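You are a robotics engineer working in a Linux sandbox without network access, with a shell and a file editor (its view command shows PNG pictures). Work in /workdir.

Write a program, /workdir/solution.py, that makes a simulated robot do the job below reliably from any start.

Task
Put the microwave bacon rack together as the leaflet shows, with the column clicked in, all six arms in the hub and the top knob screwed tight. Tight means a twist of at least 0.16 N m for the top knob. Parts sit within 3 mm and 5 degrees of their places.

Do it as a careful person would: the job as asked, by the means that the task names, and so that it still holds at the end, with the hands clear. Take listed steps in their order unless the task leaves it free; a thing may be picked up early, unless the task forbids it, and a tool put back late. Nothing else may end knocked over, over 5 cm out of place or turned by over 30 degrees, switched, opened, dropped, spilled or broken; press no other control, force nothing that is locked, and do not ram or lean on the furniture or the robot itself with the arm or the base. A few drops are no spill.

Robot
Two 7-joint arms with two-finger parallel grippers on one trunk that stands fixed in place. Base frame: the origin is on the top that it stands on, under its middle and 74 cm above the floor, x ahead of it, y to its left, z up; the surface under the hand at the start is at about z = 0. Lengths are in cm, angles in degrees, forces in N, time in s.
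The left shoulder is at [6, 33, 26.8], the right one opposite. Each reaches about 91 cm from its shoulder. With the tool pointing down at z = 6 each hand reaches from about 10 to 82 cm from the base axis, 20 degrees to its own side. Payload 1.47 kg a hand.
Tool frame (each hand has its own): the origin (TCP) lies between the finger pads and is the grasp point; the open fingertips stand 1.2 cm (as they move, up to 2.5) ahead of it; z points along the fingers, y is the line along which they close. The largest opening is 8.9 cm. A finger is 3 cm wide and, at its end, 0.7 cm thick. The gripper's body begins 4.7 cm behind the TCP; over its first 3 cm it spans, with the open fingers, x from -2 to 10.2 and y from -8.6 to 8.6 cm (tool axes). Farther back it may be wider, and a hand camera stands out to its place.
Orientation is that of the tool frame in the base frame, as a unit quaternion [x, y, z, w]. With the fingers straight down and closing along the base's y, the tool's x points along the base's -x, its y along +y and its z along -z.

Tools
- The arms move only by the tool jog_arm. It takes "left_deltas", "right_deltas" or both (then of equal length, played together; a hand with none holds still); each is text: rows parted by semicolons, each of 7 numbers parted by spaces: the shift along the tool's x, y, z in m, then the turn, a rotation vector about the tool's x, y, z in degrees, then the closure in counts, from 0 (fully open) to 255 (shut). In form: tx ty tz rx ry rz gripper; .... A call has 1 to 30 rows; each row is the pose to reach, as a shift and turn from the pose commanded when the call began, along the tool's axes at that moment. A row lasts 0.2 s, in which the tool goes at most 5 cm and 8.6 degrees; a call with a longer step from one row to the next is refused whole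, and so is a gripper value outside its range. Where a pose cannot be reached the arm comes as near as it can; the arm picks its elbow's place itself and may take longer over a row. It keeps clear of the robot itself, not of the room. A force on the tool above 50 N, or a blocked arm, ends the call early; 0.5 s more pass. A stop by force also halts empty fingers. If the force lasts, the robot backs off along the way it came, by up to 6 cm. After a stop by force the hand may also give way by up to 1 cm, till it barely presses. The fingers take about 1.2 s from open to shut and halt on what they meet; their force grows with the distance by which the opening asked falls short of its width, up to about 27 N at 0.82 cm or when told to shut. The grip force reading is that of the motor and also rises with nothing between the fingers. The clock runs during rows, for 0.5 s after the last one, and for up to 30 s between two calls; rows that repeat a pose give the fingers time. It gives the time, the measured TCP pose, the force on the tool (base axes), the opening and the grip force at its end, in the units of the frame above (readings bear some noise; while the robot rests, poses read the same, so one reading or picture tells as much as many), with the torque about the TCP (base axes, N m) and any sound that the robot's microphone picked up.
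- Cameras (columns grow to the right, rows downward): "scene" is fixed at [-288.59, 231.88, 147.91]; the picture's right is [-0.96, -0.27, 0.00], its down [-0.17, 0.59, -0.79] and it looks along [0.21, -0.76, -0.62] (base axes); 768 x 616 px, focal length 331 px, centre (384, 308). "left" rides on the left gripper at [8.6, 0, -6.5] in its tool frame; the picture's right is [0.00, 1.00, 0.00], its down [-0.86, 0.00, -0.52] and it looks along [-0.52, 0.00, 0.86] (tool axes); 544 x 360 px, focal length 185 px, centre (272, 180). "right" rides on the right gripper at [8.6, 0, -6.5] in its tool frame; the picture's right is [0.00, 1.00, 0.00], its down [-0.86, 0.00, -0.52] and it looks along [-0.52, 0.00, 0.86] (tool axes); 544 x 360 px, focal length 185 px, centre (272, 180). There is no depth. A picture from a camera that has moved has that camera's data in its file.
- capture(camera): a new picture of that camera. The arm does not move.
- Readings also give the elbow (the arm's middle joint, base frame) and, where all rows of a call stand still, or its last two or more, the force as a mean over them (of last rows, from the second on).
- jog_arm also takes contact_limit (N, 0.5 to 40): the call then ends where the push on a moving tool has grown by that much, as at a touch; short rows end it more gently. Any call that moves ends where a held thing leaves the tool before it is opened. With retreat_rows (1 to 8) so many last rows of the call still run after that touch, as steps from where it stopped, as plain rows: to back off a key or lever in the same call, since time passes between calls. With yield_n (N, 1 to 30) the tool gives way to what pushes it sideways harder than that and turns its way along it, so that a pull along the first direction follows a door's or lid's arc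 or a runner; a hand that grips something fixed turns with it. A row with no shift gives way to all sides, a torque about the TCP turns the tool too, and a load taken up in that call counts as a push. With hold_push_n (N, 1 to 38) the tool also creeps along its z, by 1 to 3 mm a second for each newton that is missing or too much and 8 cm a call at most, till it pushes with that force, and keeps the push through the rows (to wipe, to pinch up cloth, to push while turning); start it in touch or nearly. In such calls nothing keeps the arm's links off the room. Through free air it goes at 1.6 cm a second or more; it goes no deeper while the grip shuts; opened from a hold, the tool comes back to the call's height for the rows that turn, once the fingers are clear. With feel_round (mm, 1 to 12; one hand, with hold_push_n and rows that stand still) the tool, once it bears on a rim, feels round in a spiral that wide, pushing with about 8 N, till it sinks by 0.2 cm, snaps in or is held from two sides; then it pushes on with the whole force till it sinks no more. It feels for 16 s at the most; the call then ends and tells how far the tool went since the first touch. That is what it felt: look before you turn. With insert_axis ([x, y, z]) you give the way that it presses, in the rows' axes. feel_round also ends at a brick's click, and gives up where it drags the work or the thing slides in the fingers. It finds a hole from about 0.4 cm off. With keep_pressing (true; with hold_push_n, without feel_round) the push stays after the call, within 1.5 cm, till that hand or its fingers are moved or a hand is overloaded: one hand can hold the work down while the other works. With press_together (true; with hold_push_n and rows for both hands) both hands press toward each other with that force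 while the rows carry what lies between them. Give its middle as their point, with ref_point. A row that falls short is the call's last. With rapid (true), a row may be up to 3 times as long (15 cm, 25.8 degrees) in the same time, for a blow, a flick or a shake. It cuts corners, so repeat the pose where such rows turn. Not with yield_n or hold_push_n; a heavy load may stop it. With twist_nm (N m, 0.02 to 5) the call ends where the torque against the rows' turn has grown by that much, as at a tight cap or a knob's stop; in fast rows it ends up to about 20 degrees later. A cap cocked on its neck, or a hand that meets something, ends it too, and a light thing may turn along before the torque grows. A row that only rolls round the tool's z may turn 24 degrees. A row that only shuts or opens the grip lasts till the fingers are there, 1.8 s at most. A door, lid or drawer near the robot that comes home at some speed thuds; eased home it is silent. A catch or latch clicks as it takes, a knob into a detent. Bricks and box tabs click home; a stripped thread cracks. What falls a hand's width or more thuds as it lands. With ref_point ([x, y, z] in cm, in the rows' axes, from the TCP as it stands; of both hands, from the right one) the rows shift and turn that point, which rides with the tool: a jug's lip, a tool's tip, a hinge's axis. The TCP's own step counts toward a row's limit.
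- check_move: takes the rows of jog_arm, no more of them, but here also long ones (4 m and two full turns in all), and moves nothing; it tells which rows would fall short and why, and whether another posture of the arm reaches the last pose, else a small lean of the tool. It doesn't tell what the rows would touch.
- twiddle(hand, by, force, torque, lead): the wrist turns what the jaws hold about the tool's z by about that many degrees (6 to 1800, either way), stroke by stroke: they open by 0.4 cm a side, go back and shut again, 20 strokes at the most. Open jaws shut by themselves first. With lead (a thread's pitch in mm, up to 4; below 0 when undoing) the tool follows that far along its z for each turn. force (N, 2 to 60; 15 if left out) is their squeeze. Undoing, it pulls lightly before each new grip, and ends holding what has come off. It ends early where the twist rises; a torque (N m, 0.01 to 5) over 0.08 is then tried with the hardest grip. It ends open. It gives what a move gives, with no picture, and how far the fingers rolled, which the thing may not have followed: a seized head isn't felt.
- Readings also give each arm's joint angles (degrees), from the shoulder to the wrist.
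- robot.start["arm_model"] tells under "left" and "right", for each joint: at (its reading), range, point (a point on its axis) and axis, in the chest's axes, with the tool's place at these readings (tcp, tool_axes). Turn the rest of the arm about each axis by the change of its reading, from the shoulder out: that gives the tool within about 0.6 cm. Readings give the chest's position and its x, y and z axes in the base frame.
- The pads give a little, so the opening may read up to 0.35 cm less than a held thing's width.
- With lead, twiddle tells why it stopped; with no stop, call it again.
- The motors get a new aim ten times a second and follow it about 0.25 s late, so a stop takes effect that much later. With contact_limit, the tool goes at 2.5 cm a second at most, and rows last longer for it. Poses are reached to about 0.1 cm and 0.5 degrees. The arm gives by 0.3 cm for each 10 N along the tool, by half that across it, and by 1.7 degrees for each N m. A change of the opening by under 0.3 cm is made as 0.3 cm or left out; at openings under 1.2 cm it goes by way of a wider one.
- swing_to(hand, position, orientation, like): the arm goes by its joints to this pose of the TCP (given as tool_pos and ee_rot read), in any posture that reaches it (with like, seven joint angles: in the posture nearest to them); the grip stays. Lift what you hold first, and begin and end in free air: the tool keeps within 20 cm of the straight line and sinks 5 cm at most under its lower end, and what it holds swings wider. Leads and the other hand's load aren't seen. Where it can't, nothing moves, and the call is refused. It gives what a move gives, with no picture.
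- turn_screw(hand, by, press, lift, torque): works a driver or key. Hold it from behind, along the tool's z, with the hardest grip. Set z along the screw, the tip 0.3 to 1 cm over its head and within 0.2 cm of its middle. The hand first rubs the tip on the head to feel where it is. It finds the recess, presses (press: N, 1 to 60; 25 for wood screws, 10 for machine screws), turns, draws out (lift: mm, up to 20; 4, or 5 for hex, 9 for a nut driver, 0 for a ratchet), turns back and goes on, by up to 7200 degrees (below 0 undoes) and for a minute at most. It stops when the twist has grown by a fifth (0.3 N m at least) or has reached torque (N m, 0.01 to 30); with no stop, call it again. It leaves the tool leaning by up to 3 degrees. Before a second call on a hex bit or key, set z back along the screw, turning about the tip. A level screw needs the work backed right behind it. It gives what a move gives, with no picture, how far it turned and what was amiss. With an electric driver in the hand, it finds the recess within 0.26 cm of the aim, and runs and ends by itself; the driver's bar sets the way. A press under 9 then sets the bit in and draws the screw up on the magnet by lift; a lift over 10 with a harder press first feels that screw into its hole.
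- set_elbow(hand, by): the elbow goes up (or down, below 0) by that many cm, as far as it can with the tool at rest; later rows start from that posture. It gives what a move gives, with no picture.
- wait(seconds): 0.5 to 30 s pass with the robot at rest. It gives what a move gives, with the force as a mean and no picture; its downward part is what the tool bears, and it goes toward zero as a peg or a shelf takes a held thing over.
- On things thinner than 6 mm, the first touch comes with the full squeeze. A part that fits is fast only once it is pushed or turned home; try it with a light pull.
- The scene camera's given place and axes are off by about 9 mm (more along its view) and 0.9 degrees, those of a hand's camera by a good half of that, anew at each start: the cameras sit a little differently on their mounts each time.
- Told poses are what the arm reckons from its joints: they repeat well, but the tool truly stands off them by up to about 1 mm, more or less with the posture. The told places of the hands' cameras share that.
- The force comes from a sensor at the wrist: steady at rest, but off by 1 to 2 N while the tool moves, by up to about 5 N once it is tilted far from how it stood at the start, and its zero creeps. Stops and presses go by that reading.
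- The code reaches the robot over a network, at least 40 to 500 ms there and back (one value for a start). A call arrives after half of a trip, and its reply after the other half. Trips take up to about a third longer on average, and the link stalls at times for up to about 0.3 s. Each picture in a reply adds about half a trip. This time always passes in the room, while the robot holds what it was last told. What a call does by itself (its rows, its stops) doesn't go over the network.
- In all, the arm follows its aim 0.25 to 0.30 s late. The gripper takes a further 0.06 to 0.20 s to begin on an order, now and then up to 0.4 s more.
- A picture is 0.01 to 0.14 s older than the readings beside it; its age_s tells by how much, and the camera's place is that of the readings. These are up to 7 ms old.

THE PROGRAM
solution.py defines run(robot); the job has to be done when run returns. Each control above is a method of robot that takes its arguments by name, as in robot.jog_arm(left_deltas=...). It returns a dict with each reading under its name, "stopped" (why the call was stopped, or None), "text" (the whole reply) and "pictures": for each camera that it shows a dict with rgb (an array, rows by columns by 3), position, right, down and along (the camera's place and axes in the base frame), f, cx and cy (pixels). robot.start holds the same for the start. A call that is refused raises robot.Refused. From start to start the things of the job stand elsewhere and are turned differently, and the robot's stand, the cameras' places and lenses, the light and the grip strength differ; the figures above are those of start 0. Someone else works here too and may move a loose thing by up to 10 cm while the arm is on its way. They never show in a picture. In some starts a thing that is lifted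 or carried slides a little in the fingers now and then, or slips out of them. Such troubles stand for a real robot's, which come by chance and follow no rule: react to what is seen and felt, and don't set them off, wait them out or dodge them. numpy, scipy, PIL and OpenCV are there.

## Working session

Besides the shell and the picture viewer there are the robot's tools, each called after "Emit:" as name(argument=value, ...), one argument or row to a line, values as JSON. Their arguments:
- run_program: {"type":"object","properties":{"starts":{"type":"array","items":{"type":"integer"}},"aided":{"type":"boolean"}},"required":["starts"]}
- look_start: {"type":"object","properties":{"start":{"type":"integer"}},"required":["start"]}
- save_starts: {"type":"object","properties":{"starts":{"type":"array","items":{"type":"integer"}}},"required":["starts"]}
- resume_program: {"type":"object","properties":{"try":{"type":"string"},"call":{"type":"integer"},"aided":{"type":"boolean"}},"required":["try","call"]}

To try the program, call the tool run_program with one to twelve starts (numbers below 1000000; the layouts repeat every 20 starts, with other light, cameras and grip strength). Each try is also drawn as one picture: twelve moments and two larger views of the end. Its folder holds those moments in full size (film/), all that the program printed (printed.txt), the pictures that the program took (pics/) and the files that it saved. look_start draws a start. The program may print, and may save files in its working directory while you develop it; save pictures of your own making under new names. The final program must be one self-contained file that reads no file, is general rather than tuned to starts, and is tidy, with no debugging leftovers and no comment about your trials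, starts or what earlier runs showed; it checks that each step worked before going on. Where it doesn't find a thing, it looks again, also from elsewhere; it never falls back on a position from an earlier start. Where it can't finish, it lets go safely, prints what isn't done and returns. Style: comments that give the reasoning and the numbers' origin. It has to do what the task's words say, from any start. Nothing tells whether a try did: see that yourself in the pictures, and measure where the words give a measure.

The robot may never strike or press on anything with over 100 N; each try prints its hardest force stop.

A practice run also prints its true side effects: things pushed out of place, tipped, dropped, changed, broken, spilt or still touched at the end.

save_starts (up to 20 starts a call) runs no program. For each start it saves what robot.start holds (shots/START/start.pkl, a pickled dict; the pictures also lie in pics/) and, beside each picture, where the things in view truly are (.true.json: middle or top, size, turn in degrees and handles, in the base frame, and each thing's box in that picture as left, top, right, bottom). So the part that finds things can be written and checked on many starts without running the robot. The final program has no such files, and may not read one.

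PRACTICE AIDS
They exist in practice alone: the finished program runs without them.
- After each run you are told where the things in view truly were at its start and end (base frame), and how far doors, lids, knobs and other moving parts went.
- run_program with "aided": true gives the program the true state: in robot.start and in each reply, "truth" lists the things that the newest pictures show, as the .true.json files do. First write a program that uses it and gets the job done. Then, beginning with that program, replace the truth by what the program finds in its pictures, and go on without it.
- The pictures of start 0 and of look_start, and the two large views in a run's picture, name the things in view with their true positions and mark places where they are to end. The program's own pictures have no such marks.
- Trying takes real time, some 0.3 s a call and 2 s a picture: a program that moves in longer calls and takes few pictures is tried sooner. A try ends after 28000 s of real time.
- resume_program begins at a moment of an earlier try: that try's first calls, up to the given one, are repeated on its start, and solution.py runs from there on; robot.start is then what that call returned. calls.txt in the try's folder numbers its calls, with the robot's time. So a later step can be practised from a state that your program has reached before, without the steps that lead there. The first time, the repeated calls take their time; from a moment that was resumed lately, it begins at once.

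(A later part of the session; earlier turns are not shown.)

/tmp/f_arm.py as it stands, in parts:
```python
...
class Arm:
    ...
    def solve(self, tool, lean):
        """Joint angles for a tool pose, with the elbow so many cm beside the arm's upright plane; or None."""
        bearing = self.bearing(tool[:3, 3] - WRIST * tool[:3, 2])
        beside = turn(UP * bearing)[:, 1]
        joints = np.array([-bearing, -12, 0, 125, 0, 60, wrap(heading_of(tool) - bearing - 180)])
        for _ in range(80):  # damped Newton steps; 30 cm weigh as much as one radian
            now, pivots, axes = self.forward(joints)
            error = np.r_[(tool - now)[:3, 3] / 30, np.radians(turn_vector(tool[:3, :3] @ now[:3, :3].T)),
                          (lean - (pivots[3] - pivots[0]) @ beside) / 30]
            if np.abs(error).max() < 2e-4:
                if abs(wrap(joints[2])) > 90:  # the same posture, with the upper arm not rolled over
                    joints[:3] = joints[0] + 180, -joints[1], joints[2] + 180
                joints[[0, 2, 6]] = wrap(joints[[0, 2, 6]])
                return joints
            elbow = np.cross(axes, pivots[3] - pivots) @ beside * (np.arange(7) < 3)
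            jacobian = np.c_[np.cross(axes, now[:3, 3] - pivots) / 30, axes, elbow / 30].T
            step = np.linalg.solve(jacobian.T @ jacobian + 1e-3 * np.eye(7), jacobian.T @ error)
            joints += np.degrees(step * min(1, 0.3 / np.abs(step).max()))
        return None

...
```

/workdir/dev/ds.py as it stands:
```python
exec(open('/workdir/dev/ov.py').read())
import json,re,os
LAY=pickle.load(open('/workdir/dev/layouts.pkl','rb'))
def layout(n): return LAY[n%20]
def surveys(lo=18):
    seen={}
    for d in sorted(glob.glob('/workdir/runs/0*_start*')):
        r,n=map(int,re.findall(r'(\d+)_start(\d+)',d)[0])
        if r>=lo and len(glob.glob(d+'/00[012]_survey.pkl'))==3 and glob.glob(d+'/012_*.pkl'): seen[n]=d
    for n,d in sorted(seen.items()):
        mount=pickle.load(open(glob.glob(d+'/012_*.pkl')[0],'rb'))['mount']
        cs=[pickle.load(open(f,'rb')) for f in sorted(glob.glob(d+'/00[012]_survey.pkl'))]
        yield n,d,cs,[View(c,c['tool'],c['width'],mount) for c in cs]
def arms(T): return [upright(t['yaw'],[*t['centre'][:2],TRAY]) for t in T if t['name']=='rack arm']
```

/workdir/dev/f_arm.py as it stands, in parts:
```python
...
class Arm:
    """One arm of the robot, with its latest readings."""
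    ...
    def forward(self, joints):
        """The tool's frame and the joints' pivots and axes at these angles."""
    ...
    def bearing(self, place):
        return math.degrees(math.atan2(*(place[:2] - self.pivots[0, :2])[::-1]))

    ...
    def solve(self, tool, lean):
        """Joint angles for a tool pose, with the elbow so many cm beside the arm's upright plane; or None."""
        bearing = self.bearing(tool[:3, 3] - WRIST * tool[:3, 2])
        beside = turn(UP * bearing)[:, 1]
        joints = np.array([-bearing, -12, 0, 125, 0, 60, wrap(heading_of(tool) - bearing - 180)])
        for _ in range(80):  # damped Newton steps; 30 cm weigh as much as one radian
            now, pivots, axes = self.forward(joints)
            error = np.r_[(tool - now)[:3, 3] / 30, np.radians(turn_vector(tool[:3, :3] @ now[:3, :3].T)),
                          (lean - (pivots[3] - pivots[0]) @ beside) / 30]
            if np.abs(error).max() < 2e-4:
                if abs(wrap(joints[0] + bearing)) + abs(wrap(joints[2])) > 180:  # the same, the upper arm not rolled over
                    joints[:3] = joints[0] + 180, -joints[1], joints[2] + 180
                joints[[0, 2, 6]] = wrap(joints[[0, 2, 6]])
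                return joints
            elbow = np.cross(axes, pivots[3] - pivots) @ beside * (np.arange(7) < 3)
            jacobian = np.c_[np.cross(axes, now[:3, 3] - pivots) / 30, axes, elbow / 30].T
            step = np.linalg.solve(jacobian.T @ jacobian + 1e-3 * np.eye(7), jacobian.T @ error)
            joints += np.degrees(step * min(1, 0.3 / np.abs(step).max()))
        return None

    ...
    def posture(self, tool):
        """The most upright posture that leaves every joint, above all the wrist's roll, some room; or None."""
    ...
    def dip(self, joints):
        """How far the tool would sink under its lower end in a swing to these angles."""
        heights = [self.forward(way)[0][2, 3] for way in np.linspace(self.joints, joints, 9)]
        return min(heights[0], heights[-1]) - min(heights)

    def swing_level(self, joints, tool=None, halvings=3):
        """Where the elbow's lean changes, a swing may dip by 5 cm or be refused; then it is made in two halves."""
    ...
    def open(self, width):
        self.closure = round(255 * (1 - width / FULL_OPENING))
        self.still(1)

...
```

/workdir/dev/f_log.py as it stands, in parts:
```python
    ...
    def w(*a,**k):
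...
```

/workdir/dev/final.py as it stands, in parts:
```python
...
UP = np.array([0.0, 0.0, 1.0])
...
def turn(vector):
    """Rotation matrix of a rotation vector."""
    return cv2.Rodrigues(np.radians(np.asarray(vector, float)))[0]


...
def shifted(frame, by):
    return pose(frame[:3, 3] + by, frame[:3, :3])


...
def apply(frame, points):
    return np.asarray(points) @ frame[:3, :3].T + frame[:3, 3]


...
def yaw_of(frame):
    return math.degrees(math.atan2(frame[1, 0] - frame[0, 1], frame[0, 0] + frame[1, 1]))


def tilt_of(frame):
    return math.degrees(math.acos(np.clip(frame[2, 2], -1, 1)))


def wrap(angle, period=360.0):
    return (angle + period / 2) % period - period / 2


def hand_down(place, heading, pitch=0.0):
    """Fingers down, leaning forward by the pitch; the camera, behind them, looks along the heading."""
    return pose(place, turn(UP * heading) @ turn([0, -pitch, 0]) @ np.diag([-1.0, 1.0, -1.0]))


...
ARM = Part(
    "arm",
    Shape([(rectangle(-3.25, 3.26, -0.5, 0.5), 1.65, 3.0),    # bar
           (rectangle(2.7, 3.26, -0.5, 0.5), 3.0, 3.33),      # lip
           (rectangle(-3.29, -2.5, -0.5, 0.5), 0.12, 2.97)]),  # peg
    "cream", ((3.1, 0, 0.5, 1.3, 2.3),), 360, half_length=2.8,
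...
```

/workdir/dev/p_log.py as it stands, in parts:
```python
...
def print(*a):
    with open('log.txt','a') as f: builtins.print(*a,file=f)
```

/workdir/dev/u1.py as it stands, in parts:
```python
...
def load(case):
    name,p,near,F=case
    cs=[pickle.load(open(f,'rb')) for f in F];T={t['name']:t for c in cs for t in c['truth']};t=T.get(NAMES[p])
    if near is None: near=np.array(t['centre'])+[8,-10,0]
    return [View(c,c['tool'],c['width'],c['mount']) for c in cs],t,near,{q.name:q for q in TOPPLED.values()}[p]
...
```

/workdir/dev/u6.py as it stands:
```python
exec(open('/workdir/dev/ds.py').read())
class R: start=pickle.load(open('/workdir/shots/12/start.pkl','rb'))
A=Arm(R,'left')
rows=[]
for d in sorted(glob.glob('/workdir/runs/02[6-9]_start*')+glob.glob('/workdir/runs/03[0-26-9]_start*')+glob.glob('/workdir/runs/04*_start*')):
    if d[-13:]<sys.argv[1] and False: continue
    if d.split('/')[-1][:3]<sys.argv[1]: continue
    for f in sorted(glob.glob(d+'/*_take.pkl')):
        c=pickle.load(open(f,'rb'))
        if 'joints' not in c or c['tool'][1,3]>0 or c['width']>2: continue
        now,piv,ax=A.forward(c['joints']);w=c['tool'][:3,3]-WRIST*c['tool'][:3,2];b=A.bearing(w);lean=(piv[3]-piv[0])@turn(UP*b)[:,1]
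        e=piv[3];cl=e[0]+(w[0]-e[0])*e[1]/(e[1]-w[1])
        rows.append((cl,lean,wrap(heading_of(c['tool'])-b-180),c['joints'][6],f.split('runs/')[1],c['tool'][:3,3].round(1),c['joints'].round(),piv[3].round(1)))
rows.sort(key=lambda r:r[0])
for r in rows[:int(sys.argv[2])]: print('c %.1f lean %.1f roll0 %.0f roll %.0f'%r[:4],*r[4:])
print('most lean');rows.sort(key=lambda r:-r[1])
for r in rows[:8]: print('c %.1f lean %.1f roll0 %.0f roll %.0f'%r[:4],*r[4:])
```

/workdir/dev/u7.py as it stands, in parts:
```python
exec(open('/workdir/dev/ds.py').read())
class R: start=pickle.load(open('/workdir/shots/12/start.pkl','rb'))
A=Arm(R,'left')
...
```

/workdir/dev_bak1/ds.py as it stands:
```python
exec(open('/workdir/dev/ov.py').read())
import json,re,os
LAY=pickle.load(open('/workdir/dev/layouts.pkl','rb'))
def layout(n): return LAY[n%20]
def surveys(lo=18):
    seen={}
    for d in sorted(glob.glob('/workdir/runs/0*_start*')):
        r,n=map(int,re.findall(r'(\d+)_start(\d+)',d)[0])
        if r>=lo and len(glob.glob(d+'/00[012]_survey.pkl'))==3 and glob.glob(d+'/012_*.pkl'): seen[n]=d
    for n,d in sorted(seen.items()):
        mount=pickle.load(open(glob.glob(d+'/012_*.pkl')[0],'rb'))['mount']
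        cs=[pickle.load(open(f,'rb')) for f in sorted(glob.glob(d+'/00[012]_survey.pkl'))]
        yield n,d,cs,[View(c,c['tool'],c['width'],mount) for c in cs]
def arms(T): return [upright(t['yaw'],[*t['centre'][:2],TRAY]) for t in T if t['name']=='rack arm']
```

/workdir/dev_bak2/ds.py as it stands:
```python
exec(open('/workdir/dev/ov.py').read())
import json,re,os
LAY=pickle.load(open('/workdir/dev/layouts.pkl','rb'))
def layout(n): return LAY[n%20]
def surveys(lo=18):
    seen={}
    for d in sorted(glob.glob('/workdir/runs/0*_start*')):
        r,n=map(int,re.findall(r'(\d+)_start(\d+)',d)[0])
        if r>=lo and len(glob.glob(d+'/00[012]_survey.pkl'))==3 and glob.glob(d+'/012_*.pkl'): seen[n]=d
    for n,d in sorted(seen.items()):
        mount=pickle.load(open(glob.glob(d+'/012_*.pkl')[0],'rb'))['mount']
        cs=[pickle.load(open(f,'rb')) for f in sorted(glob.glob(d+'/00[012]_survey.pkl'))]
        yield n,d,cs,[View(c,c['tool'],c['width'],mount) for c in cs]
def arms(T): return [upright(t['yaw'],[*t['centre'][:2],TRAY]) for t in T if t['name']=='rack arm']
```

Emit:
run_program(
  starts=[12,1,3,5,8,15,17,19],
  aided=true,
)

```text
start 12: the program ran to its end; ended at 749 s after 494 calls; force stops 0; side effects: none; picture: runs/037_start12/film.png
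truly, at the start (base frame, cm): drip dish middle [23.8, 18.9, 1.5], turned 162.0 degrees; round grate middle [29.9, 53.1, 1.6], turned -87.0 degrees; rack hub middle [25.1, 38.8, 2.2], turned -87.0 degrees; rack arm middle [37.5, -19.7, 2.1], turned -80.0 degrees; rack arm middle [33.6, -20.4, 2.1], turned -80.0 degrees; rack arm middle [29.6, -21.1, 2.1], turned -80.0 degrees; rack arm middle [25.7, -21.8, 2.1], turned -80.0 degrees; rack arm middle [21.8, -22.4, 2.1], turned -80.0 degrees; splatter shield middle [25.2, -7.3, 2.5], turned -80.0 degrees; rack column middle [35.7, 38.7, 10.4], turned -87.0 degrees; top knob middle [17.5, 45.2, 1.8], turned -87.0 degrees; bacon rack leaflet middle [53.8, 21.3, 13.3], turned -91.0 degrees; second bacon rack tray middle [26.0, -11.9, 1.0], turned -80.0 degrees
truly, at the end (base frame, cm): drip dish middle [24.0, 18.9, 1.5], turned 162.0 degrees; round grate middle [24.0, 18.8, 2.0], turned -169.0 degrees; rack hub middle [24.0, 18.8, 15.8], turned -137.0 degrees; rack arm middle [28.7, 17.4, 16.0], turned -18.0 degrees; rack arm middle [25.1, 14.0, 16.0], turned -77.0 degrees; rack arm middle [20.3, 15.5, 16.0], turned -137.0 degrees; rack arm middle [22.9, 23.7, 16.0], turned 103.0 degrees; rack arm middle [19.3, 20.3, 16.0], turned 162.0 degrees; rack arm middle [27.6, 22.2, 16.0], turned 43.0 degrees; splatter shield middle [24.0, 18.9, 17.6], turned -54.0 degrees; rack column middle [24.0, 18.9, 10.8], turned -137.0 degrees; top knob middle [24.0, 18.9, 21.1], turned 161.0 degrees; bacon rack leaflet middle [53.8, 21.3, 13.3], turned -91.0 degrees; first bacon rack tray middle [26.5, 47.7, 1.3], turned -86.0 degrees; second bacon rack tray middle [26.0, -11.9, 1.0], turned -80.0 degrees
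The rack is together and the knob is tight.
VERDICT gra 0.10/0.0/t0 col 0.00/0.0/t0 hub 0.10/0.0/t0 shi 0.00/0.0/t0 kno 0.00/0.0/t0 | 6 arms off 0.13 tilt 3 | hub yaw [1.0]

start 1: the program ran to its end; ended at 868 s after 599 calls; force stops 0; side effects: none; picture: runs/037_start1/film.png
truly, at the start (base frame, cm): drip dish middle [33.2, 19.9, 1.5], turned -81.0 degrees; round grate middle [31.1, 53.7, 1.7], turned -90.0 degrees; rack hub middle [25.5, 39.7, 2.2], turned -90.0 degrees; rack arm middle [36.7, -18.5, 2.1], turned -81.0 degrees; rack arm middle [32.8, -19.2, 2.1], turned -81.0 degrees; rack arm middle [28.8, -19.8, 2.1], turned -81.0 degrees; splatter shield middle [24.5, -6.0, 2.5], turned -81.0 degrees; rack column middle [36.0, 39.0, 10.4], turned -90.0 degrees; bacon rack leaflet middle [56.4, 31.5, 13.3], turned -90.0 degrees; second bacon rack tray middle [25.3, -10.6, 1.0], turned -81.0 degrees
truly, at the end (base frame, cm): drip dish middle [33.3, 19.9, 1.5], turned -81.0 degrees; round grate middle [33.4, 19.8, 2.0], turned -172.0 degrees; rack hub middle [33.3, 19.9, 15.8], turned -142.0 degrees; rack arm middle [37.9, 18.0, 16.0], turned -22.0 degrees; rack arm middle [34.0, 15.0, 16.0], turned -82.0 degrees; rack arm middle [32.6, 24.8, 16.0], turned 98.0 degrees; rack arm middle [29.4, 16.9, 16.0], turned -142.0 degrees; rack arm middle [37.2, 22.9, 16.0], turned 38.0 degrees; rack arm middle [28.7, 21.7, 16.0], turned 158.0 degrees; splatter shield middle [33.3, 19.9, 17.6], turned -37.0 degrees; rack column middle [33.3, 19.9, 10.8], turned -141.0 degrees; top knob middle [33.3, 19.9, 21.1], turned 162.0 degrees; bacon rack leaflet middle [56.4, 31.5, 13.3], turned -90.0 degrees; first bacon rack tray middle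 [27.5, 48.5, 1.3], turned -90.0 degrees; second bacon rack tray middle [25.3, -10.6, 1.0], turned -81.0 degrees
The rack is together and the knob is tight.
VERDICT gra 0.14/0.0/t0 col 0.00/0.0/t0 hub 0.00/0.0/t0 shi 0.00/0.0/t0 kno 0.00/0.0/t0 | 6 arms off 0.15 tilt 3 | hub yaw [-1.0]

start 3: the program ran to its end; ended at 857 s after 499 calls; force stops 0; side effects: none; picture: runs/037_start3/film.png
truly, at the start (base frame, cm): drip dish middle [31.5, 20.4, 1.5], turned -82.0 degrees; round grate middle [30.5, 53.4, 1.6], turned -91.0 degrees; rack hub middle [24.7, 39.5, 2.2], turned -91.0 degrees; rack arm middle [38.2, -17.7, 2.1], turned -82.0 degrees; rack arm middle [34.2, -18.3, 2.1], turned -82.0 degrees; rack arm middle [30.3, -18.9, 2.1], turned -82.0 degrees; rack arm middle [26.3, -19.5, 2.1], turned -82.0 degrees; splatter shield middle [26.2, -5.0, 2.5], turned -82.0 degrees; rack column middle [35.2, 38.6, 10.4], turned -91.0 degrees; bacon rack leaflet middle [54.9, 23.5, 13.3], turned -87.0 degrees; second bacon rack tray middle [26.9, -9.6, 1.0], turned -82.0 degrees; first bacon rack tray middle [26.8, 48.3, 1.3], turned -91.0 degrees
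truly, at the end (base frame, cm): drip dish middle [31.7, 20.4, 1.5], turned -83.0 degrees; round grate middle [31.7, 20.4, 2.0], turned -143.0 degrees; rack hub middle [31.7, 20.3, 15.8], turned -142.0 degrees; rack arm middle [36.3, 18.5, 16.0], turned -22.0 degrees; rack arm middle [31.0, 25.2, 16.0], turned 98.0 degrees; rack arm middle [32.4, 15.5, 16.0], turned -82.0 degrees; rack arm middle [35.6, 23.4, 16.0], turned 38.0 degrees; rack arm middle [27.1, 22.2, 16.0], turned 158.0 degrees; rack arm middle [27.8, 17.3, 16.0], turned -142.0 degrees; splatter shield middle [31.7, 20.4, 17.6], turned -46.0 degrees; rack column middle [31.7, 20.4, 10.8], turned -142.0 degrees; top knob middle [31.7, 20.4, 21.1], turned 164.0 degrees; bacon rack leaflet middle [54.9, 23.5, 13.3], turned -87.0 degrees; first bacon rack tray middle [26.8, 48.3, 1.3], turned -91.0 degrees; second bacon rack tray middle [26.9, -9.6, 1.0], turned -82.0 degrees
The rack is together and the knob is tight.
VERDICT gra 0.00/0.0/t0 col 0.00/0.0/t0 hub 0.10/0.0/t0 shi 0.00/0.0/t0 kno 0.00/0.0/t0 | 6 arms off 0.15 tilt 3 | hub yaw [1.0]

start 5: the program ran to its end; ended at 209 s after 146 calls; force stops 0; side effects: none; picture: runs/037_start5/film.png
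truly, at the start (base frame, cm): drip dish middle [23.9, 24.8, 1.5], turned -76.0 degrees; round grate middle [26.1, 58.7, 1.7], turned -90.0 degrees; rack hub middle [20.5, 44.7, 2.2], turned -90.0 degrees; rack arm middle [33.6, -13.2, 2.1], turned -85.0 degrees; rack arm middle [29.6, -13.6, 2.1], turned -85.0 degrees; rack arm middle [25.6, -14.0, 2.1], turned -85.0 degrees; rack arm middle [21.6, -14.4, 2.1], turned -85.0 degrees; splatter shield middle [22.3, 0.1, 2.5], turned -85.0 degrees; rack column middle [31.0, 44.0, 10.4], turned -90.0 degrees; bacon rack leaflet middle [50.3, 24.9, 13.3], turned -91.0 degrees; second bacon rack tray middle [22.7, -4.5, 1.0], turned -85.0 degrees
truly, at the end (base frame, cm): drip dish middle [23.9, 24.8, 1.5], turned -76.0 degrees; round grate middle [24.1, 24.8, 2.0], turned -166.0 degrees; rack hub middle [23.9, 24.8, 15.8], turned -136.0 degrees; rack arm middle [33.6, -13.2, 2.1], turned -85.0 degrees; rack arm middle [29.6, -13.6, 2.1], turned -85.0 degrees; rack arm middle [25.6, -14.0, 2.1], turned -85.0 degrees; rack arm middle [21.6, -14.4, 2.1], turned -85.0 degrees; rack arm middle [17.6, -14.8, 2.1], turned -85.0 degrees; rack arm middle [13.7, -15.1, 2.1], turned -85.0 degrees; splatter shield middle [22.3, 0.1, 2.5], turned -85.0 degrees; rack column middle [23.9, 24.8, 10.8], turned -135.0 degrees; second bacon rack tray middle [22.7, -4.5, 1.0], turned -85.0 degrees
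Stopped: it found no way there; nothing moved. Not done: arm 1, arm 2, arm 3, arm 4, arm 5, arm 6, centring the hub, the shield, the knob, tightening the knob.
VERDICT gra 0.20/0.0/t0 col 0.00/0.0/t0 hub 0.00/0.0/t0 shi 24.75/-15.1/t0 | 6 arms off 39.47 tilt 0 | hub yaw [0.0]

start 8: the program ran to its end; ended at 862 s after 491 calls; force stops 0; side effects: none; picture: runs/037_start8/film.png
truly, at the start (base frame, cm): drip dish middle [30.0, 22.7, 1.5], turned -90.0 degrees; round grate middle [31.1, 53.7, 1.7], turned -90.0 degrees; rack hub middle [25.5, 39.7, 2.2], turned -90.0 degrees; rack arm middle [38.7, -20.4, 2.1], turned -82.0 degrees; rack arm middle [34.7, -20.9, 2.1], turned -82.0 degrees; rack arm middle [30.8, -21.4, 2.1], turned -82.0 degrees; rack arm middle [26.8, -22.0, 2.1], turned -82.0 degrees; splatter shield middle [26.9, -7.5, 2.5], turned -82.0 degrees; rack column middle [36.0, 39.0, 10.4], turned -90.0 degrees; bacon rack leaflet middle [56.0, 23.2, 13.3], turned -92.0 degrees; second bacon rack tray middle [27.5, -12.1, 1.0], turned -82.0 degrees; first bacon rack tray middle [27.5, 48.5, 1.3], turned -90.0 degrees
truly, at the end (base frame, cm): drip dish middle [30.1, 22.7, 1.5], turned -90.0 degrees; round grate middle [30.2, 22.7, 2.0], turned -150.0 degrees; rack hub middle [30.1, 22.7, 15.8], turned -151.0 degrees; rack arm middle [34.3, 20.2, 16.0], turned -31.0 degrees; rack arm middle [34.4, 25.1, 16.0], turned 29.0 degrees; rack arm middle [30.2, 27.6, 16.0], turned 89.0 degrees; rack arm middle [25.8, 20.3, 16.0], turned -151.0 degrees; rack arm middle [25.9, 25.2, 16.0], turned 149.0 degrees; rack arm middle [30.1, 17.8, 16.0], turned -91.0 degrees; splatter shield middle [30.1, 22.7, 17.6], turned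 -43.0 degrees; rack column middle [30.1, 22.7, 10.8], turned -90.0 degrees; top knob middle [30.1, 22.7, 21.1], turned 173.0 degrees; bacon rack leaflet middle [56.0, 23.2, 13.3], turned -92.0 degrees; first bacon rack tray middle [27.4, 48.5, 1.3], turned -90.0 degrees
The rack is together and the knob is tight.
VERDICT gra 0.10/0.0/t0 col 0.00/0.0/t0 hub 0.00/0.0/t0 shi 0.00/0.0/t0 kno 0.00/0.0/t0 | 6 arms off 0.10 tilt 3 | hub yaw [-1.0]

start 15: the program ran to its end; ended at 792 s after 468 calls; force stops 0; side effects: none; picture: runs/037_start15/film.png
truly, at the start (base frame, cm): drip dish middle [29.0, 9.5, 1.5], turned -84.0 degrees; round grate middle [36.1, 43.7, 1.7], turned -90.0 degrees; rack hub middle [30.5, 29.7, 2.2], turned -90.0 degrees; rack arm middle [43.0, -27.3, 2.1], turned -80.0 degrees; rack arm middle [39.0, -28.0, 2.1], turned -80.0 degrees; rack arm middle [35.1, -28.7, 2.1], turned -80.0 degrees; rack arm middle [31.1, -29.4, 2.1], turned -80.0 degrees; rack arm middle [27.2, -30.0, 2.1], turned -80.0 degrees; rack arm middle [23.3, -30.7, 2.1], turned -80.0 degrees; splatter shield middle [30.6, -14.9, 2.5], turned -80.0 degrees; rack column middle [41.0, 29.0, 10.4], turned -90.0 degrees; top knob middle [23.3, 36.5, 1.8], turned -90.0 degrees; bacon rack leaflet middle [61.4, 12.9, 13.3], turned -89.0 degrees; second bacon rack tray middle [31.4, -19.5, 1.0], turned -80.0 degrees; first bacon rack tray middle [32.5, 38.5, 1.3], turned -90.0 degrees
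truly, at the end (base frame, cm): drip dish middle [29.0, 9.5, 1.5], turned -84.0 degrees; round grate middle [29.1, 9.4, 2.0], turned -144.0 degrees; rack hub middle [29.1, 9.4, 15.8], turned -144.0 degrees; rack arm middle [24.5, 11.4, 16.0], turned 156.0 degrees; rack arm middle [33.6, 7.4, 16.0], turned -24.0 degrees; rack arm middle [28.5, 14.3, 16.0], turned 96.0 degrees; rack arm middle [29.6, 4.5, 16.0], turned -84.0 degrees; rack arm middle [33.1, 12.3, 16.0], turned 36.0 degrees; rack arm middle [25.1, 6.5, 16.0], turned -144.0 degrees; splatter shield middle [29.0, 9.5, 17.6], turned -63.0 degrees; rack column middle [29.0, 9.5, 10.8], turned -144.0 degrees; top knob middle [29.0, 9.5, 21.1], turned -177.0 degrees; bacon rack leaflet middle [61.4, 12.9, 13.3], turned -89.0 degrees; first bacon rack tray middle [32.4, 38.5, 1.3], turned -90.0 degrees; second bacon rack tray middle [31.4, -19.5, 1.0], turned -80.0 degrees
The rack is together and the knob is tight.
VERDICT gra 0.14/0.0/t0 col 0.00/0.0/t0 hub 0.14/0.0/t0 shi 0.00/0.0/t0 kno 0.00/0.0/t0 | 6 arms off 0.16 tilt 3 | hub yaw [0.0]

start 17: the program ran to its end; ended at 757 s after 473 calls; force stops 0; side effects: none; picture: runs/037_start17/film.png
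truly, at the start (base frame, cm): drip dish middle [22.8, 13.5, 1.5], turned 78.0 degrees; round grate middle [30.1, 47.8, 1.6], turned -86.0 degrees; rack hub middle [25.5, 33.4, 2.2], turned -86.0 degrees; rack arm middle [37.2, -25.4, 2.1], turned -84.0 degrees; rack arm middle [33.3, -25.8, 2.1], turned -84.0 degrees; rack arm middle [29.3, -26.3, 2.1], turned -84.0 degrees; rack arm middle [25.3, -26.7, 2.1], turned -84.0 degrees; rack arm middle [21.3, -27.1, 2.1], turned -84.0 degrees; splatter shield middle [25.8, -12.2, 2.5], turned -84.0 degrees; rack column middle [36.1, 33.5, 10.4], turned -86.0 degrees; bacon rack leaflet middle [56.1, 14.9, 13.3], turned -93.0 degrees; second bacon rack tray middle [26.3, -16.8, 1.0], turned -84.0 degrees
truly, at the end (base frame, cm): drip dish middle [22.9, 13.5, 1.5], turned 78.0 degrees; round grate middle [23.0, 13.4, 2.0], turned -162.0 degrees; rack hub middle [22.9, 13.5, 15.8], turned -162.0 degrees; rack arm middle [18.2, 12.1, 16.0], turned -162.0 degrees; rack arm middle [24.0, 18.4, 16.0], turned 78.0 degrees; rack arm middle [27.6, 15.0, 16.0], turned 18.0 degrees; rack arm middle [19.3, 16.9, 16.0], turned 138.0 degrees; rack arm middle [26.5, 10.2, 16.0], turned -42.0 degrees; rack arm middle [21.8, 8.7, 16.0], turned -102.0 degrees; splatter shield middle [22.9, 13.6, 17.6], turned -66.0 degrees; top knob middle [22.9, 13.5, 21.1], turned 172.0 degrees; bacon rack leaflet middle [56.1, 14.9, 13.3], turned -93.0 degrees; first bacon rack tray middle [26.8, 42.3, 1.3], turned -86.0 degrees; second bacon rack tray middle [26.3, -16.8, 1.0], turned -84.0 degrees
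The rack is together and the knob is tight.
VERDICT gra 0.14/0.0/t0 col 0.00/0.0/t0 hub 0.00/0.0/t0 shi 0.10/0.0/t0 kno 0.00/0.0/t0 | 6 arms off 0.13 tilt 3 | hub yaw [0.0]

start 19: the program ran to its end; ended at 718 s after 470 calls; force stops 0; side effects: none; picture: runs/037_start19/film.png
truly, at the start (base frame, cm): drip dish middle [22.4, 18.1, 1.5], turned 79.0 degrees; round grate middle [31.8, 52.4, 1.6], turned -94.0 degrees; rack hub middle [25.3, 38.8, 2.2], turned -94.0 degrees; rack arm middle [36.5, -19.7, 2.1], turned -91.0 degrees; rack arm middle [32.5, -19.7, 2.1], turned -91.0 degrees; rack arm middle [28.5, -19.6, 2.1], turned -91.0 degrees; rack arm middle [24.5, -19.6, 2.1], turned -91.0 degrees; rack arm middle [20.5, -19.5, 2.1], turned -91.0 degrees; splatter shield middle [26.6, -5.3, 2.5], turned -91.0 degrees; rack column middle [35.7, 37.3, 10.4], turned -94.0 degrees; bacon rack leaflet middle [54.7, 19.2, 13.3], turned -91.0 degrees; second bacon rack tray middle [26.6, -9.9, 1.0], turned -91.0 degrees
truly, at the end (base frame, cm): drip dish middle [22.4, 18.0, 1.5], turned 79.0 degrees; round grate middle [22.4, 17.9, 2.0], turned -161.0 degrees; rack hub middle [22.4, 18.0, 15.8], turned -162.0 degrees; rack arm middle [26.1, 14.7, 16.0], turned -42.0 degrees; rack arm middle [17.8, 16.4, 16.0], turned -162.0 degrees; rack arm middle [27.1, 19.5, 16.0], turned 18.0 degrees; rack arm middle [21.5, 13.1, 16.0], turned -102.0 degrees; rack arm middle [18.8, 21.3, 16.0], turned 138.0 degrees; rack arm middle [23.4, 22.8, 16.0], turned 78.0 degrees; splatter shield middle [22.4, 18.0, 17.6], turned -72.0 degrees; top knob middle [22.4, 18.0, 21.1], turned 150.0 degrees; bacon rack leaflet middle [54.7, 19.2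, 13.3], turned -91.0 degrees; second bacon rack tray middle [26.6, -9.9, 1.0], turned -91.0 degrees; first bacon rack tray middle [27.8, 47.4, 1.3], turned -94.0 degrees
The rack is together and the knob is tight.
VERDICT gra 0.10/0.0/t0 col 0.00/0.0/t0 hub 0.00/0.0/t0 shi 0.00/0.0/t0 kno 0.00/0.0/t0 | 6 arms off 0.13 tilt 3 | hub yaw [-1.0]
```

```bash
cd /workdir; grep -v "^ *pic" runs/037_start5/log.txt | cut -c1-220 | tail -14; for s in 12 1 3 8 15 17 19; do echo == $s; grep "DIP\|!\|TEXT s" runs/037_start$s/log.txt | cut -c1-160; done; python dev/u6.py 037 8
```

```text
  measure <17.66 -14.82 0.45 y-84.6 t0.0> moved 0.04 -0.1 fit 1.00
  measure <17.66 -14.82 0.45 y-84.6 t0.0> moved 0.00 0.0 fit 1.00
  measure <17.60 -14.24 0.45 y95.4 t0.0> moved 0.58 -0.1 fit 0.88
  measure <17.63 -14.80 0.45 y-84.6 t0.0> moved 0.03 0.0 fit 0.90
 take (arm <17.69 -14.73 0.45 y-84.4 t0.0>)  -> None <17.51 -13.40 4.76 y-84.6 t0.3> F[ 0.   0.4 -0.4] T0.00 w0.99 
   DIP 7.2 [160.  22. -96. 108.  23.  76. 154.] [  53.  -55.  -19.  148.  -16.   86. -154.]
   DIP 6.7 [160.  22. -96. 108.  23.  76. 154.] [106. -39. -35. 136. -22.  79.  -4.]
   DIP 4.9 [160.  22. -96. 108.  23.  76. 154.] [130. -27. -51. 124. -22.  75.  72.]
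!swing it found no way there; nothing moved [160.  22. -96. 108.  23.  76. 154.] [144. -20. -62. 117. -18.  74. 112.]
 !line_up Refused('it found no way there; nothing moved')
!fit Refused('it found no way there; nothing moved')
>withdraw ()
 lower (<17.51 -13.40 4.76 y-84.6 t0.3>)  -> 0.02 <17.47 -13.41 4.78 y-84.6 t0.4> F[-0.1 -0.1  0.5] T0.00 w0.99 STOP
VERDICT gra 0.20/0.0/t0 col 0.00/0.0/t0 hub 0.00/0.0/t0 shi 24.75/-15.1/t0 | 6 arms off 39.47 tilt 0 | hub yaw [0.0]
== 12
   DIP 3.9 [ 42. -58.   0. 148.   0.  91. -34.] [  23.   52.   92.   84.  -53.   95. -152.]
   DIP 4.5 [ 31. -27.  31. 128.  14.  76. -86.] [  23.   52.   92.   84.  -53.   95. -152.]
   DIP 4.7 [  23.   50.   89.   84.  -50.   94. -152.] [  29.  -50.   -0.  148.    0.   82. -106.]
   DIP 4.2 [  23.   50.   89.   84.  -50.   94. -152.] [  24.  -26.   34.  129.   15.   74. -123.]
== 1
   TEXT stopped in row 6 (left hand): the held thing left the tool; the commanded pose is now the measured one
 !line_up Lost('the hub has left the fingers')
   TEXT stopped in row 5 (left hand): the held thing left the tool; the commanded pose is now the measured one
 !line_up Lost('the hub has left the fingers')
   DIP 7.2 [ 22. -28.   2. 131.   1.  76. 122.] [  19.   48.   91.   89.  -48.   91. -152.]
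   DIP 4.2 [ 14. -21.  38. 122.  13.  74. -10.] [  19.   48.   91.   89.  -48.   91. -152.]
   DIP 6.1 [  20.   45.   88.   88.  -45.   90. -153.] [ 26. -43.   0. 144.  -0.  78.   6.]
   DIP 4.7 [  20.   45.   88.   88.  -45.   90. -153.] [ 21. -26.  35. 129.  15.  74. -69.]
   DIP 1.5 [  20.   45.   88.   88.  -45.   90. -153.] [  11.   -9.   57.  114.    8.   72. -109.]
   DIP 1.1 [ 26. -43.  -0. 141.   0.  81. -54.] [124.  25. -62.  90.  22.  79. 159.]
   DIP 1.7 [ 80. -21. -18. 126.  -6.  74.  48.] [124.  25. -62.  90.  22.  79. 159.]
   DIP 1.8 [122.  24. -60.  90.  21.  78. 160.] [  20.  -32.   -0.  137.   -0.   74. -120.]
   DIP 1.7 [122.  24. -60.  90.  21.  78. 160.] [ 78. -18. -20. 126.  -6.  72.  17.]
   DIP 1.8 [119.  26. -62.  88.  23.  80. 154.] [ 32. -38.  -0. 141.  -0.  76.  71.]
   DIP 1.9 [119.  26. -62.  88.  23.  80. 154.] [ 81. -16. -21. 124.  -6.  71. 110.]
== 3
   DIP 2.0 [ 22. -31.   2. 134.   2.  78. 123.] [125.  24. -64.  92.  22.  78. 156.]
   DIP 1.8 [ 81. -17. -22. 123.  -7.  73. 137.] [125.  24. -64.  92.  22.  78. 156.]
   DIP 1.2 [ 99.  -3. -33. 110.  -2.  72. 146.] [125.  24. -64.  92.  22.  78. 156.]
   DIP 1.3 [123.  23. -61.  92.  20.  78. 157.] [ 27. -47.   0. 146.  -0.  80.   6.]
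   DIP 1.9 [123.  23. -61.  92.  20.  78. 157.] [ 80. -22. -19. 129.  -7.  72.  78.]
   DIP 1.7 [116.  24. -59.  90.  20.  78. 153.] [  20.  -34.    0.  139.   -0.   76. -122.]
   DIP 1.7 [116.  24. -59.  90.  20.  78. 153.] [ 74. -18. -20. 125.  -6.  72.  13.]
   DIP 4.5 [-21. -41.  30. 135.  19.  83. 158.] [  15.   46.   91.   91.  -46.   90. -156.]
   DIP 3.0 [ -2. -33.  47. 126.  24.  79.   6.] [  15.   46.   91.   91.  -46.   90. -156.]
   DIP 1.2 [  2. -12.  61. 113.  11.  73. -72.] [  15.   46.   91.   91.  -46.   90. -156.]
   DIP 6.8 [  15.   44.   90.   91.  -44.   89. -156.] [ 32. -42.   0. 144.   0.  78.  70.]
   DIP 5.2 [  15.   44.   90.   91.  -44.   89. -156.] [ 21. -24.  35. 127.  14.  74. -39.]
   DIP 1.8 [  15.   44.   90.   91.  -44.   89. -156.] [  8.  -9.  58. 113.   8.  72. -96.]
== 8
   DIP 5.0 [  15.  -46.   -0.  143.    0.   84. -136.] [  22.   53.   92.   84.  -53.   95. -155.]
   DIP 3.9 [  16.  -30.   35.  129.   17.   77. -138.] [  22.   53.   92.   84.  -53.   95. -155.]
   DIP 1.0 [  10.   -9.   57.  113.    8.   72. -143.] [  22.   53.   92.   84.  -53.   95. -155.]
   DIP 6.0 [  22.   50.   90.   83.  -50.   94. -155.] [ 30. -40.  -0. 143.  -0.  78. 118.]
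   DIP 4.1 [  22.   50.   90.   83.  -50.   94. -155.] [ 20. -22.  36. 126.  13.  73. -13.]
== 15
== 17
   DIP 1.5 [  36.   47.   75.   71.  -45.   92. -162.] [ 55. -40.  -0. 143.  -0.  78. 128.]
   DIP 1.6 [  36.   47.   75.   71.  -45.   92. -162.] [ 39. -10.  30. 118.   5.  71. -11.]
== 19
c 7.9 lean -13.7 roll0 171 roll 141 037_start5/031_take.pkl [ 17.5 -13.4   4.8] [134.  35. -60. 124.  44.  46. 141.] [-3.9 16.1 49.2]
c 7.9 lean -11.9 roll0 170 roll 145 037_start8/039_take.pkl [ 22.6 -21.    4.8] [114.  43. -48. 103.  40.  52. 145.] [ 0.4 10.7 45.8]
c 8.1 lean -10.9 roll0 173 roll 150 037_start1/079_take.pkl [ 20.7 -19.9   4.9] [115.  39. -46. 108.  36.  49. 150.] [ 0.4 12.1 47.3]
c 8.2 lean -10.8 roll0 174 roll 150 037_start12/039_take.pkl [ 21.5 -21.2   4.9] [112.  41. -44. 104.  36.  50. 150.] [ 1.  11.3 46.5]
c 8.2 lean -8.2 roll0 167 roll 149 037_start19/056_take.pkl [ 16.5 -18.1   4.9] [114.  31. -38. 115.  27.  43. 149.] [ 1.4 14.8 49.9]
c 8.4 lean -10.6 roll0 168 roll 145 037_start17/037_take.pkl [ 25.2 -25.4   4.8] [105.  50. -44.  88.  39.  58. 145.] [ 3.1  8.  42.7]
c 9.3 lean -11.2 roll0 171 roll 146 037_start3/037_take.pkl [ 22.3 -18.8   4.8] [114.  39. -47. 109.  37.  49. 146.] [ 0.9 12.2 47.5]
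c 9.7 lean -6.4 roll0 175 roll 161 037_start15/049_take.pkl [ 23.1 -29.4   4.9] [ 95.  50. -28.  79.  25.  57. 161.] [ 6.3  7.5 42.2]
most lean
c 23.9 lean 19.6 roll0 178 roll -144 037_start12/045_take.pkl [ 17.6 -21.8   4.8] [  22.   65.   74.  102.  -67.   70. -144.] [29.2 18.1 38. ]
c 24.6 lean 19.5 roll0 175 roll -148 037_start8/063_take.pkl [ 18.7 -21.8   4.9] [  22.   65.   74.  101.  -66.   71. -148.] [29.4 18.4 38. ]
c 22.9 lean 19.3 roll0 178 roll -144 037_start1/073_take.pkl [ 16.8 -20.4   4.8] [  22.   60.   72.  105.  -64.   67. -144.] [28.6 18.7 40. ]
c 23.4 lean 19.2 roll0 175 roll -147 037_start3/049_take.pkl [ 18.4 -19.2   4.8] [  19.   58.   71.  108.  -62.   64. -147.] [28.8 20.1 41. ]
c 22.6 lean 15.8 roll0 175 roll -153 037_start17/061_take.pkl [ 17.2 -26.2   5.1] [  34.   61.   64.   90.  -58.   68. -153.] [25.6 14.3 39.2]
c 25.9 lean 0.3 roll0 148 roll 149 037_start19/031_take.pkl [ 36.5 -18.3   4.9] [ 58.  36.   1.  96.  -1.  47. 149.] [17.4 14.6 47.2]
c 20.4 lean 0.1 roll0 156 roll 156 037_start19/044_take.pkl [ 28.4 -18.3   4.8] [ 66.  31.   0. 106.  -1.  43. 156.] [13.9 15.2 49.4]
c 24.9 lean 0.1 roll0 159 roll 159 037_start3/055_take.pkl [ 34.2 -16.9   4.9] [ 60.  33.   0. 103.   0.  45. 159.] [16.1 15.4 48.6]
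```

```bash
cd /workdir; cat > dev/u8.py <<'E'
exec(open('/workdir/dev/ds.py').read())
import inspect,textwrap
class R:
    start=pickle.load(open('/workdir/shots/12/start.pkl','rb'))
    class Refused(Exception): pass
src=open('/workdir/dev/f_arm.py').read()
line=[l for l in src.splitlines() if 'rolled over' in l][0]
VAR={'old':'abs(wrap(joints[2])) > 90','sum':'abs(wrap(joints[0] + bearing)) + abs(wrap(joints[2])) > 180'}
for b in (15,25,35): VAR['bias%d'%b]='abs(wrap(joints[0] + bearing)) + abs(wrap(joints[2])) > 180 - %d * np.sign(joints[1])'%b
v=sys.argv[1];H=int(sys.argv[2])
exec(src.replace(line,'                if '+VAR[v]+':') if v in VAR else src)
A=Arm(R,'left');LOG=[]
def swing(j,tool=None):
    W=[A.forward(w)[0] for w in np.linspace(A.joints,j,9)]
    LOG.append((A.dip(j),min(w[2,3] for w in W),max(180-tilt_of(w) for w in W),A.joints.round(),np.round(j)));A.joints=np.array(j,float);A.tool=A.forward(A.joints)[0]
A.swing=swing
def plan(tool):
    for short in range(0,16,2):
        near = shifted(tool, -short * turn(UP * A.bearing(tool[:3, 3]))[:, 0]);j=A.posture(near)
        if j is not None: return j,near
def trip(a,b):
    LOG.clear();A.joints=a.copy();A.tool=A.forward(a)[0];A.swing_level(b,None,H);return max(LOG,key=lambda e:e[0]),len(LOG),max(e[2] for e in LOG)
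out=[];rng=np.random.default_rng(0);room=[]
for n in range(20):
    T=arms(layout(n));T.sort(key=lambda f:f[0,3]);d=[t for t in layout(n) if t['name']=='drip dish'][0]
    for f in T[:4]:
        j,near=plan(hand_down(apply(f,ARM.pinch)*[1,1,0]+UP*28,yaw_of(f)+rng.normal(0,.7)))
        room.append((np.minimum(j-A.limits[:,0],A.limits[:,1]-j).min(),n,j.round()))
        for k in range(6):
            y=d['yaw']+60*k;r,_=plan(hand_down(np.array([*d['centre'][:2],28])+3.5*turn(UP*y)[:,0],y))
            out.append((*trip(j,r),n,j.round(),r.round()));out.append((*trip(r,j),n,r.round(),j.round()))
D=np.array([o[0][0] for o in out])
print(v,H,len(D),'dips >1,2,3,4:',[(D>x).sum() for x in (1,2,3,4)],'swings %.2f'%np.mean([o[1] for o in out]),'max tilt %.0f'%max(o[2] for o in out),'least room',sorted(room,key=lambda r:r[0])[:3])
for o in sorted(out,key=lambda o:-o[0][0])[:3]: print('   ',o[3],'%.1f'%o[0][0],o[0][3:],'of',o[4],o[5])
E
export OMP_NUM_THREADS=1 OPENBLAS_NUM_THREADS=1; (for v in old bias15 bias35; do python dev/u8.py $v 3; done > /tmp/o0 2>&1) & for v in sum bias25; do python dev/u8.py $v 3; done > /tmp/o1 2>&1; wait; cat /tmp/o0 /tmp/o1 | sed 's/array//g; s/np.int64//g; s/np.float64//g; s/\.,/,/g; s/  */ /g'
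```

```text
old 3 960 dips >1,2,3,4: [(22), (0), (0), (0)] swings 1.29 max tilt 30 least room [((7.428697405247647), 5, ([ 168, -26, -74, 112, -26, 77, -163.])), ((10.155544330683142), 15, ([ 92, 43, -35, 53, 23, 90, 165.])), ((10.43956566007904), 3, ([-165, -46, -89, 91, -46, 90, -157.]))]
 5 1.5 (([150, 9, -82, 106, 9, 73, 159.]), ([133, -15, -57, 116, -14, 72, 129.])) of [150. 9. -82. 106. 9. 73. 159.] [ 16. -64. -0. 153. -0. 91. -60.]
 5 1.5 (([133, -15, -57, 116, -14, 72, 129.]), ([150, 9, -82, 106, 9, 73, 159.])) of [ 16. -64. -0. 153. -0. 91. -60.] [150. 9. -82. 106. 9. 73. 159.]
 5 1.4 (([150, 9, -82, 106, 9, 73, 159.]), ([134, -15, -58, 116, -13, 72, 138.])) of [150. 9. -82. 106. 9. 73. 159.] [ 27. -68. -0. 154. -0. 93. 10.]
bias15 3 960 dips >1,2,3,4: [(36), (0), (0), (0)] swings 1.45 max tilt 30 least room [((7.428697405247647), 5, ([ 168, -26, -74, 112, -26, 77, -163.])), ((10.155544330683142), 15, ([ 92, 43, -35, 53, 23, 90, 165.])), ((10.903204384270225), 15, ([ 64, 51, 0, 32, -0, 97, 164.]))]
 5 1.5 (([150, 9, -82, 106, 9, 73, 159.]), ([133, -15, -57, 116, -14, 72, 129.])) of [150. 9. -82. 106. 9. 73. 159.] [ 16. -64. -0. 153. -0. 91. -60.]
 5 1.5 (([133, -15, -57, 116, -14, 72, 129.]), ([150, 9, -82, 106, 9, 73, 159.])) of [ 16. -64. -0. 153. -0. 91. -60.] [150. 9. -82. 106. 9. 73. 159.]
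 5 1.4 (([150, 9, -82, 106, 9, 73, 159.]), ([134, -15, -58, 116, -13, 72, 138.])) of [150. 9. -82. 106. 9. 73. 159.] [ 27. -68. -0. 154. -0. 93. 10.]
bias35 3 960 dips >1,2,3,4: [(12), (0), (0), (0)] swings 1.27 max tilt 30 least room [((7.428697405247647), 5, ([ 168, -26, -74, 112, -26, 77, -163.])), ((10.155544330683142), 15, ([ 92, 43, -35, 53, 23, 90, 165.])), ((10.43956566007904), 3, ([-165, -46, -89, 91, -46, 90, -157.]))]
 5 1.5 (([-10, -26, 68, 116, 24, 76, 135.]), ([-30, -9, 98, 106, 9, 73, 159.])) of [ 16. -64. -0. 153. -0. 91. -60.] [-30. -9. 98. 106. 9. 73. 159.]
 5 1.5 (([-30, -9, 98, 106, 9, 73, 159.]), ([-10, -26, 68, 116, 24, 76, 135.])) of [-30. -9. 98. 106. 9. 73. 159.] [ 16. -64. -0. 153. -0. 91. -60.]
 5 1.4 (([-30, -9, 98, 106, 9, 73, 159.]), ([-10, -25, 68, 115, 24, 76, 143.])) of [-30. -9. 98. 106. 9. 73. 159.] [ 27. -68. -0. 154. -0. 93. 10.]
sum 3 960 dips >1,2,3,4: [(36), (0), (0), (0)] swings 1.45 max tilt 30 least room [((7.428697405247647), 5, ([ 168, -26, -74, 112, -26, 77, -163.])), ((10.155544330683142), 15, ([ 92, 43, -35, 53, 23, 90, 165.])), ((10.903204384270225), 15, ([ 64, 51, 0, 32, -0, 97, 164.]))]
 5 1.5 (([150, 9, -82, 106, 9, 73, 159.]), ([133, -15, -57, 116, -14, 72, 129.])) of [150. 9. -82. 106. 9. 73. 159.] [ 16. -64. -0. 153. -0. 91. -60.]
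 5 1.5 (([133, -15, -57, 116, -14, 72, 129.]), ([150, 9, -82, 106, 9, 73, 159.])) of [ 16. -64. -0. 153. -0. 91. -60.] [150. 9. -82. 106. 9. 73. 159.]
 5 1.4 (([150, 9, -82, 106, 9, 73, 159.]), ([134, -15, -58, 116, -13, 72, 138.])) of [150. 9. -82. 106. 9. 73. 159.] [ 27. -68. -0. 154. -0. 93. 10.]
bias25 3 960 dips >1,2,3,4: [(36), (0), (0), (0)] swings 1.45 max tilt 30 least room [((7.428697405247647), 5, ([ 168, -26, -74, 112, -26, 77, -163.])), ((10.155544330683142), 15, ([ 92, 43, -35, 53, 23, 90, 165.])), ((10.903204384270225), 15, ([ 64, 51, 0, 32, -0, 97, 164.]))]
 5 1.5 (([-10, -26, 68, 116, 24, 76, 135.]), ([-30, -9, 98, 106, 9, 73, 159.])) of [ 16. -64. -0. 153. -0. 91. -60.] [-30. -9. 98. 106. 9. 73. 159.]
 5 1.5 (([-30, -9, 98, 106, 9, 73, 159.]), ([-10, -26, 68, 116, 24, 76, 135.])) of [-30. -9. 98. 106. 9. 73. 159.] [ 16. -64. -0. 153. -0. 91. -60.]
 16 1.4 (([143, 19, -81, 102, 19, 75, 153.]), ([130, -10, -58, 114, -8, 72, 123.])) of [143. 19. -81. 102. 19. 75. 153.] [ 13. -56. -0. 150. -0. 86. -70.]
```

```bash
cd /workdir; cat > dev/u9.py <<'E'
exec(open('/workdir/dev/u8.py').read().split('out=[]')[0])
for a,b in (([160,22,-96,108,23,76,154],[53,-55,-19,148,-16,86,-154]),([-12,28,106,112,-28,77,-160],[42,-58,0,148,0,91,-34]),([-12,28,106,112,-28,77,-160],[16,-64,0,153,0,91,100])):
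  for H in (3,4,5,6):
    trip(np.array(a,float),np.array(b,float));print(H,len(LOG),['%.1f'%e[0] for e in LOG],'%.0f'%max(e[2] for e in LOG))
  for e in LOG: print('    ',e[4])
E
python dev/u9.py sum 3
```

```text
3 4 ['3.3', '0.1', '0.0', '0.0'] 8
4 5 ['2.1', '0.1', '0.1', '0.0', '0.0'] 5
5 6 ['1.4', '0.0', '0.1', '0.1', '0.0', '0.0'] 4
6 7 ['4.6', '0.0', '0.0', '0.1', '0.1', '0.0', '0.0'] 7
     [106.  -2. -31. 110.  -1.  71. 143.]
     [155. -12. -75. 111. -12.  72. 143.]
     [152. -16. -71. 113. -16.  73. 133.]
     [143. -21. -62. 117. -19.  74. 112.]
     [129. -28. -51. 124. -22.  75.  73.]
     [105. -40. -35. 136. -22.  79.  -4.]
     [  53.  -55.  -19.  148.  -16.   86. -154.]
3 4 ['5.4', '0.0', '0.0', '0.0'] 13
4 5 ['4.1', '0.0', '0.0', '0.0', '0.0'] 12
5 6 ['5.0', '0.0', '0.0', '0.0', '0.0', '0.0'] 9
6 7 ['5.9', '0.0', '0.0', '0.0', '0.0', '0.0', '0.0'] 9
     [  31.   -7.   46.  113.    5.   72. -148.]
     [  17.  -12.   58.  114.   10.   72. -137.]
     [  -8.  -35.   70.  114.   33.   81. -141.]
     [   2.  -30.   62.  118.   27.   78. -137.]
     [  11.  -34.   51.  125.   26.   79. -123.]
     [ 22. -43.  35. 136.  23.  82. -94.]
     [ 42. -58.   0. 148.   0.  91. -34.]
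3 4 ['5.9', '0.0', '0.0', '0.0'] 14
4 5 ['4.5', '0.0', '0.0', '0.0', '0.0'] 12
5 6 ['4.0', '0.0', '0.0', '0.0', '0.0', '0.0'] 10
6 7 ['3.2', '0.0', '0.0', '0.0', '0.0', '0.0', '0.0'] 13
     [ -17.  -46.   72.  110.   43.   88. -135.]
     [  -4.  -26.   71.  114.   25.   77. -132.]
     [  -5.  -33.   68.  115.   31.   80. -134.]
     [   5.  -31.   60.  120.   27.   78. -119.]
     [ 11. -38.  49. 128.  28.  80. -89.]
     [ 14. -51.  34. 141.  26.  86. -26.]
     [ 16. -64.   0. 153.   0.  91. 100.]
```

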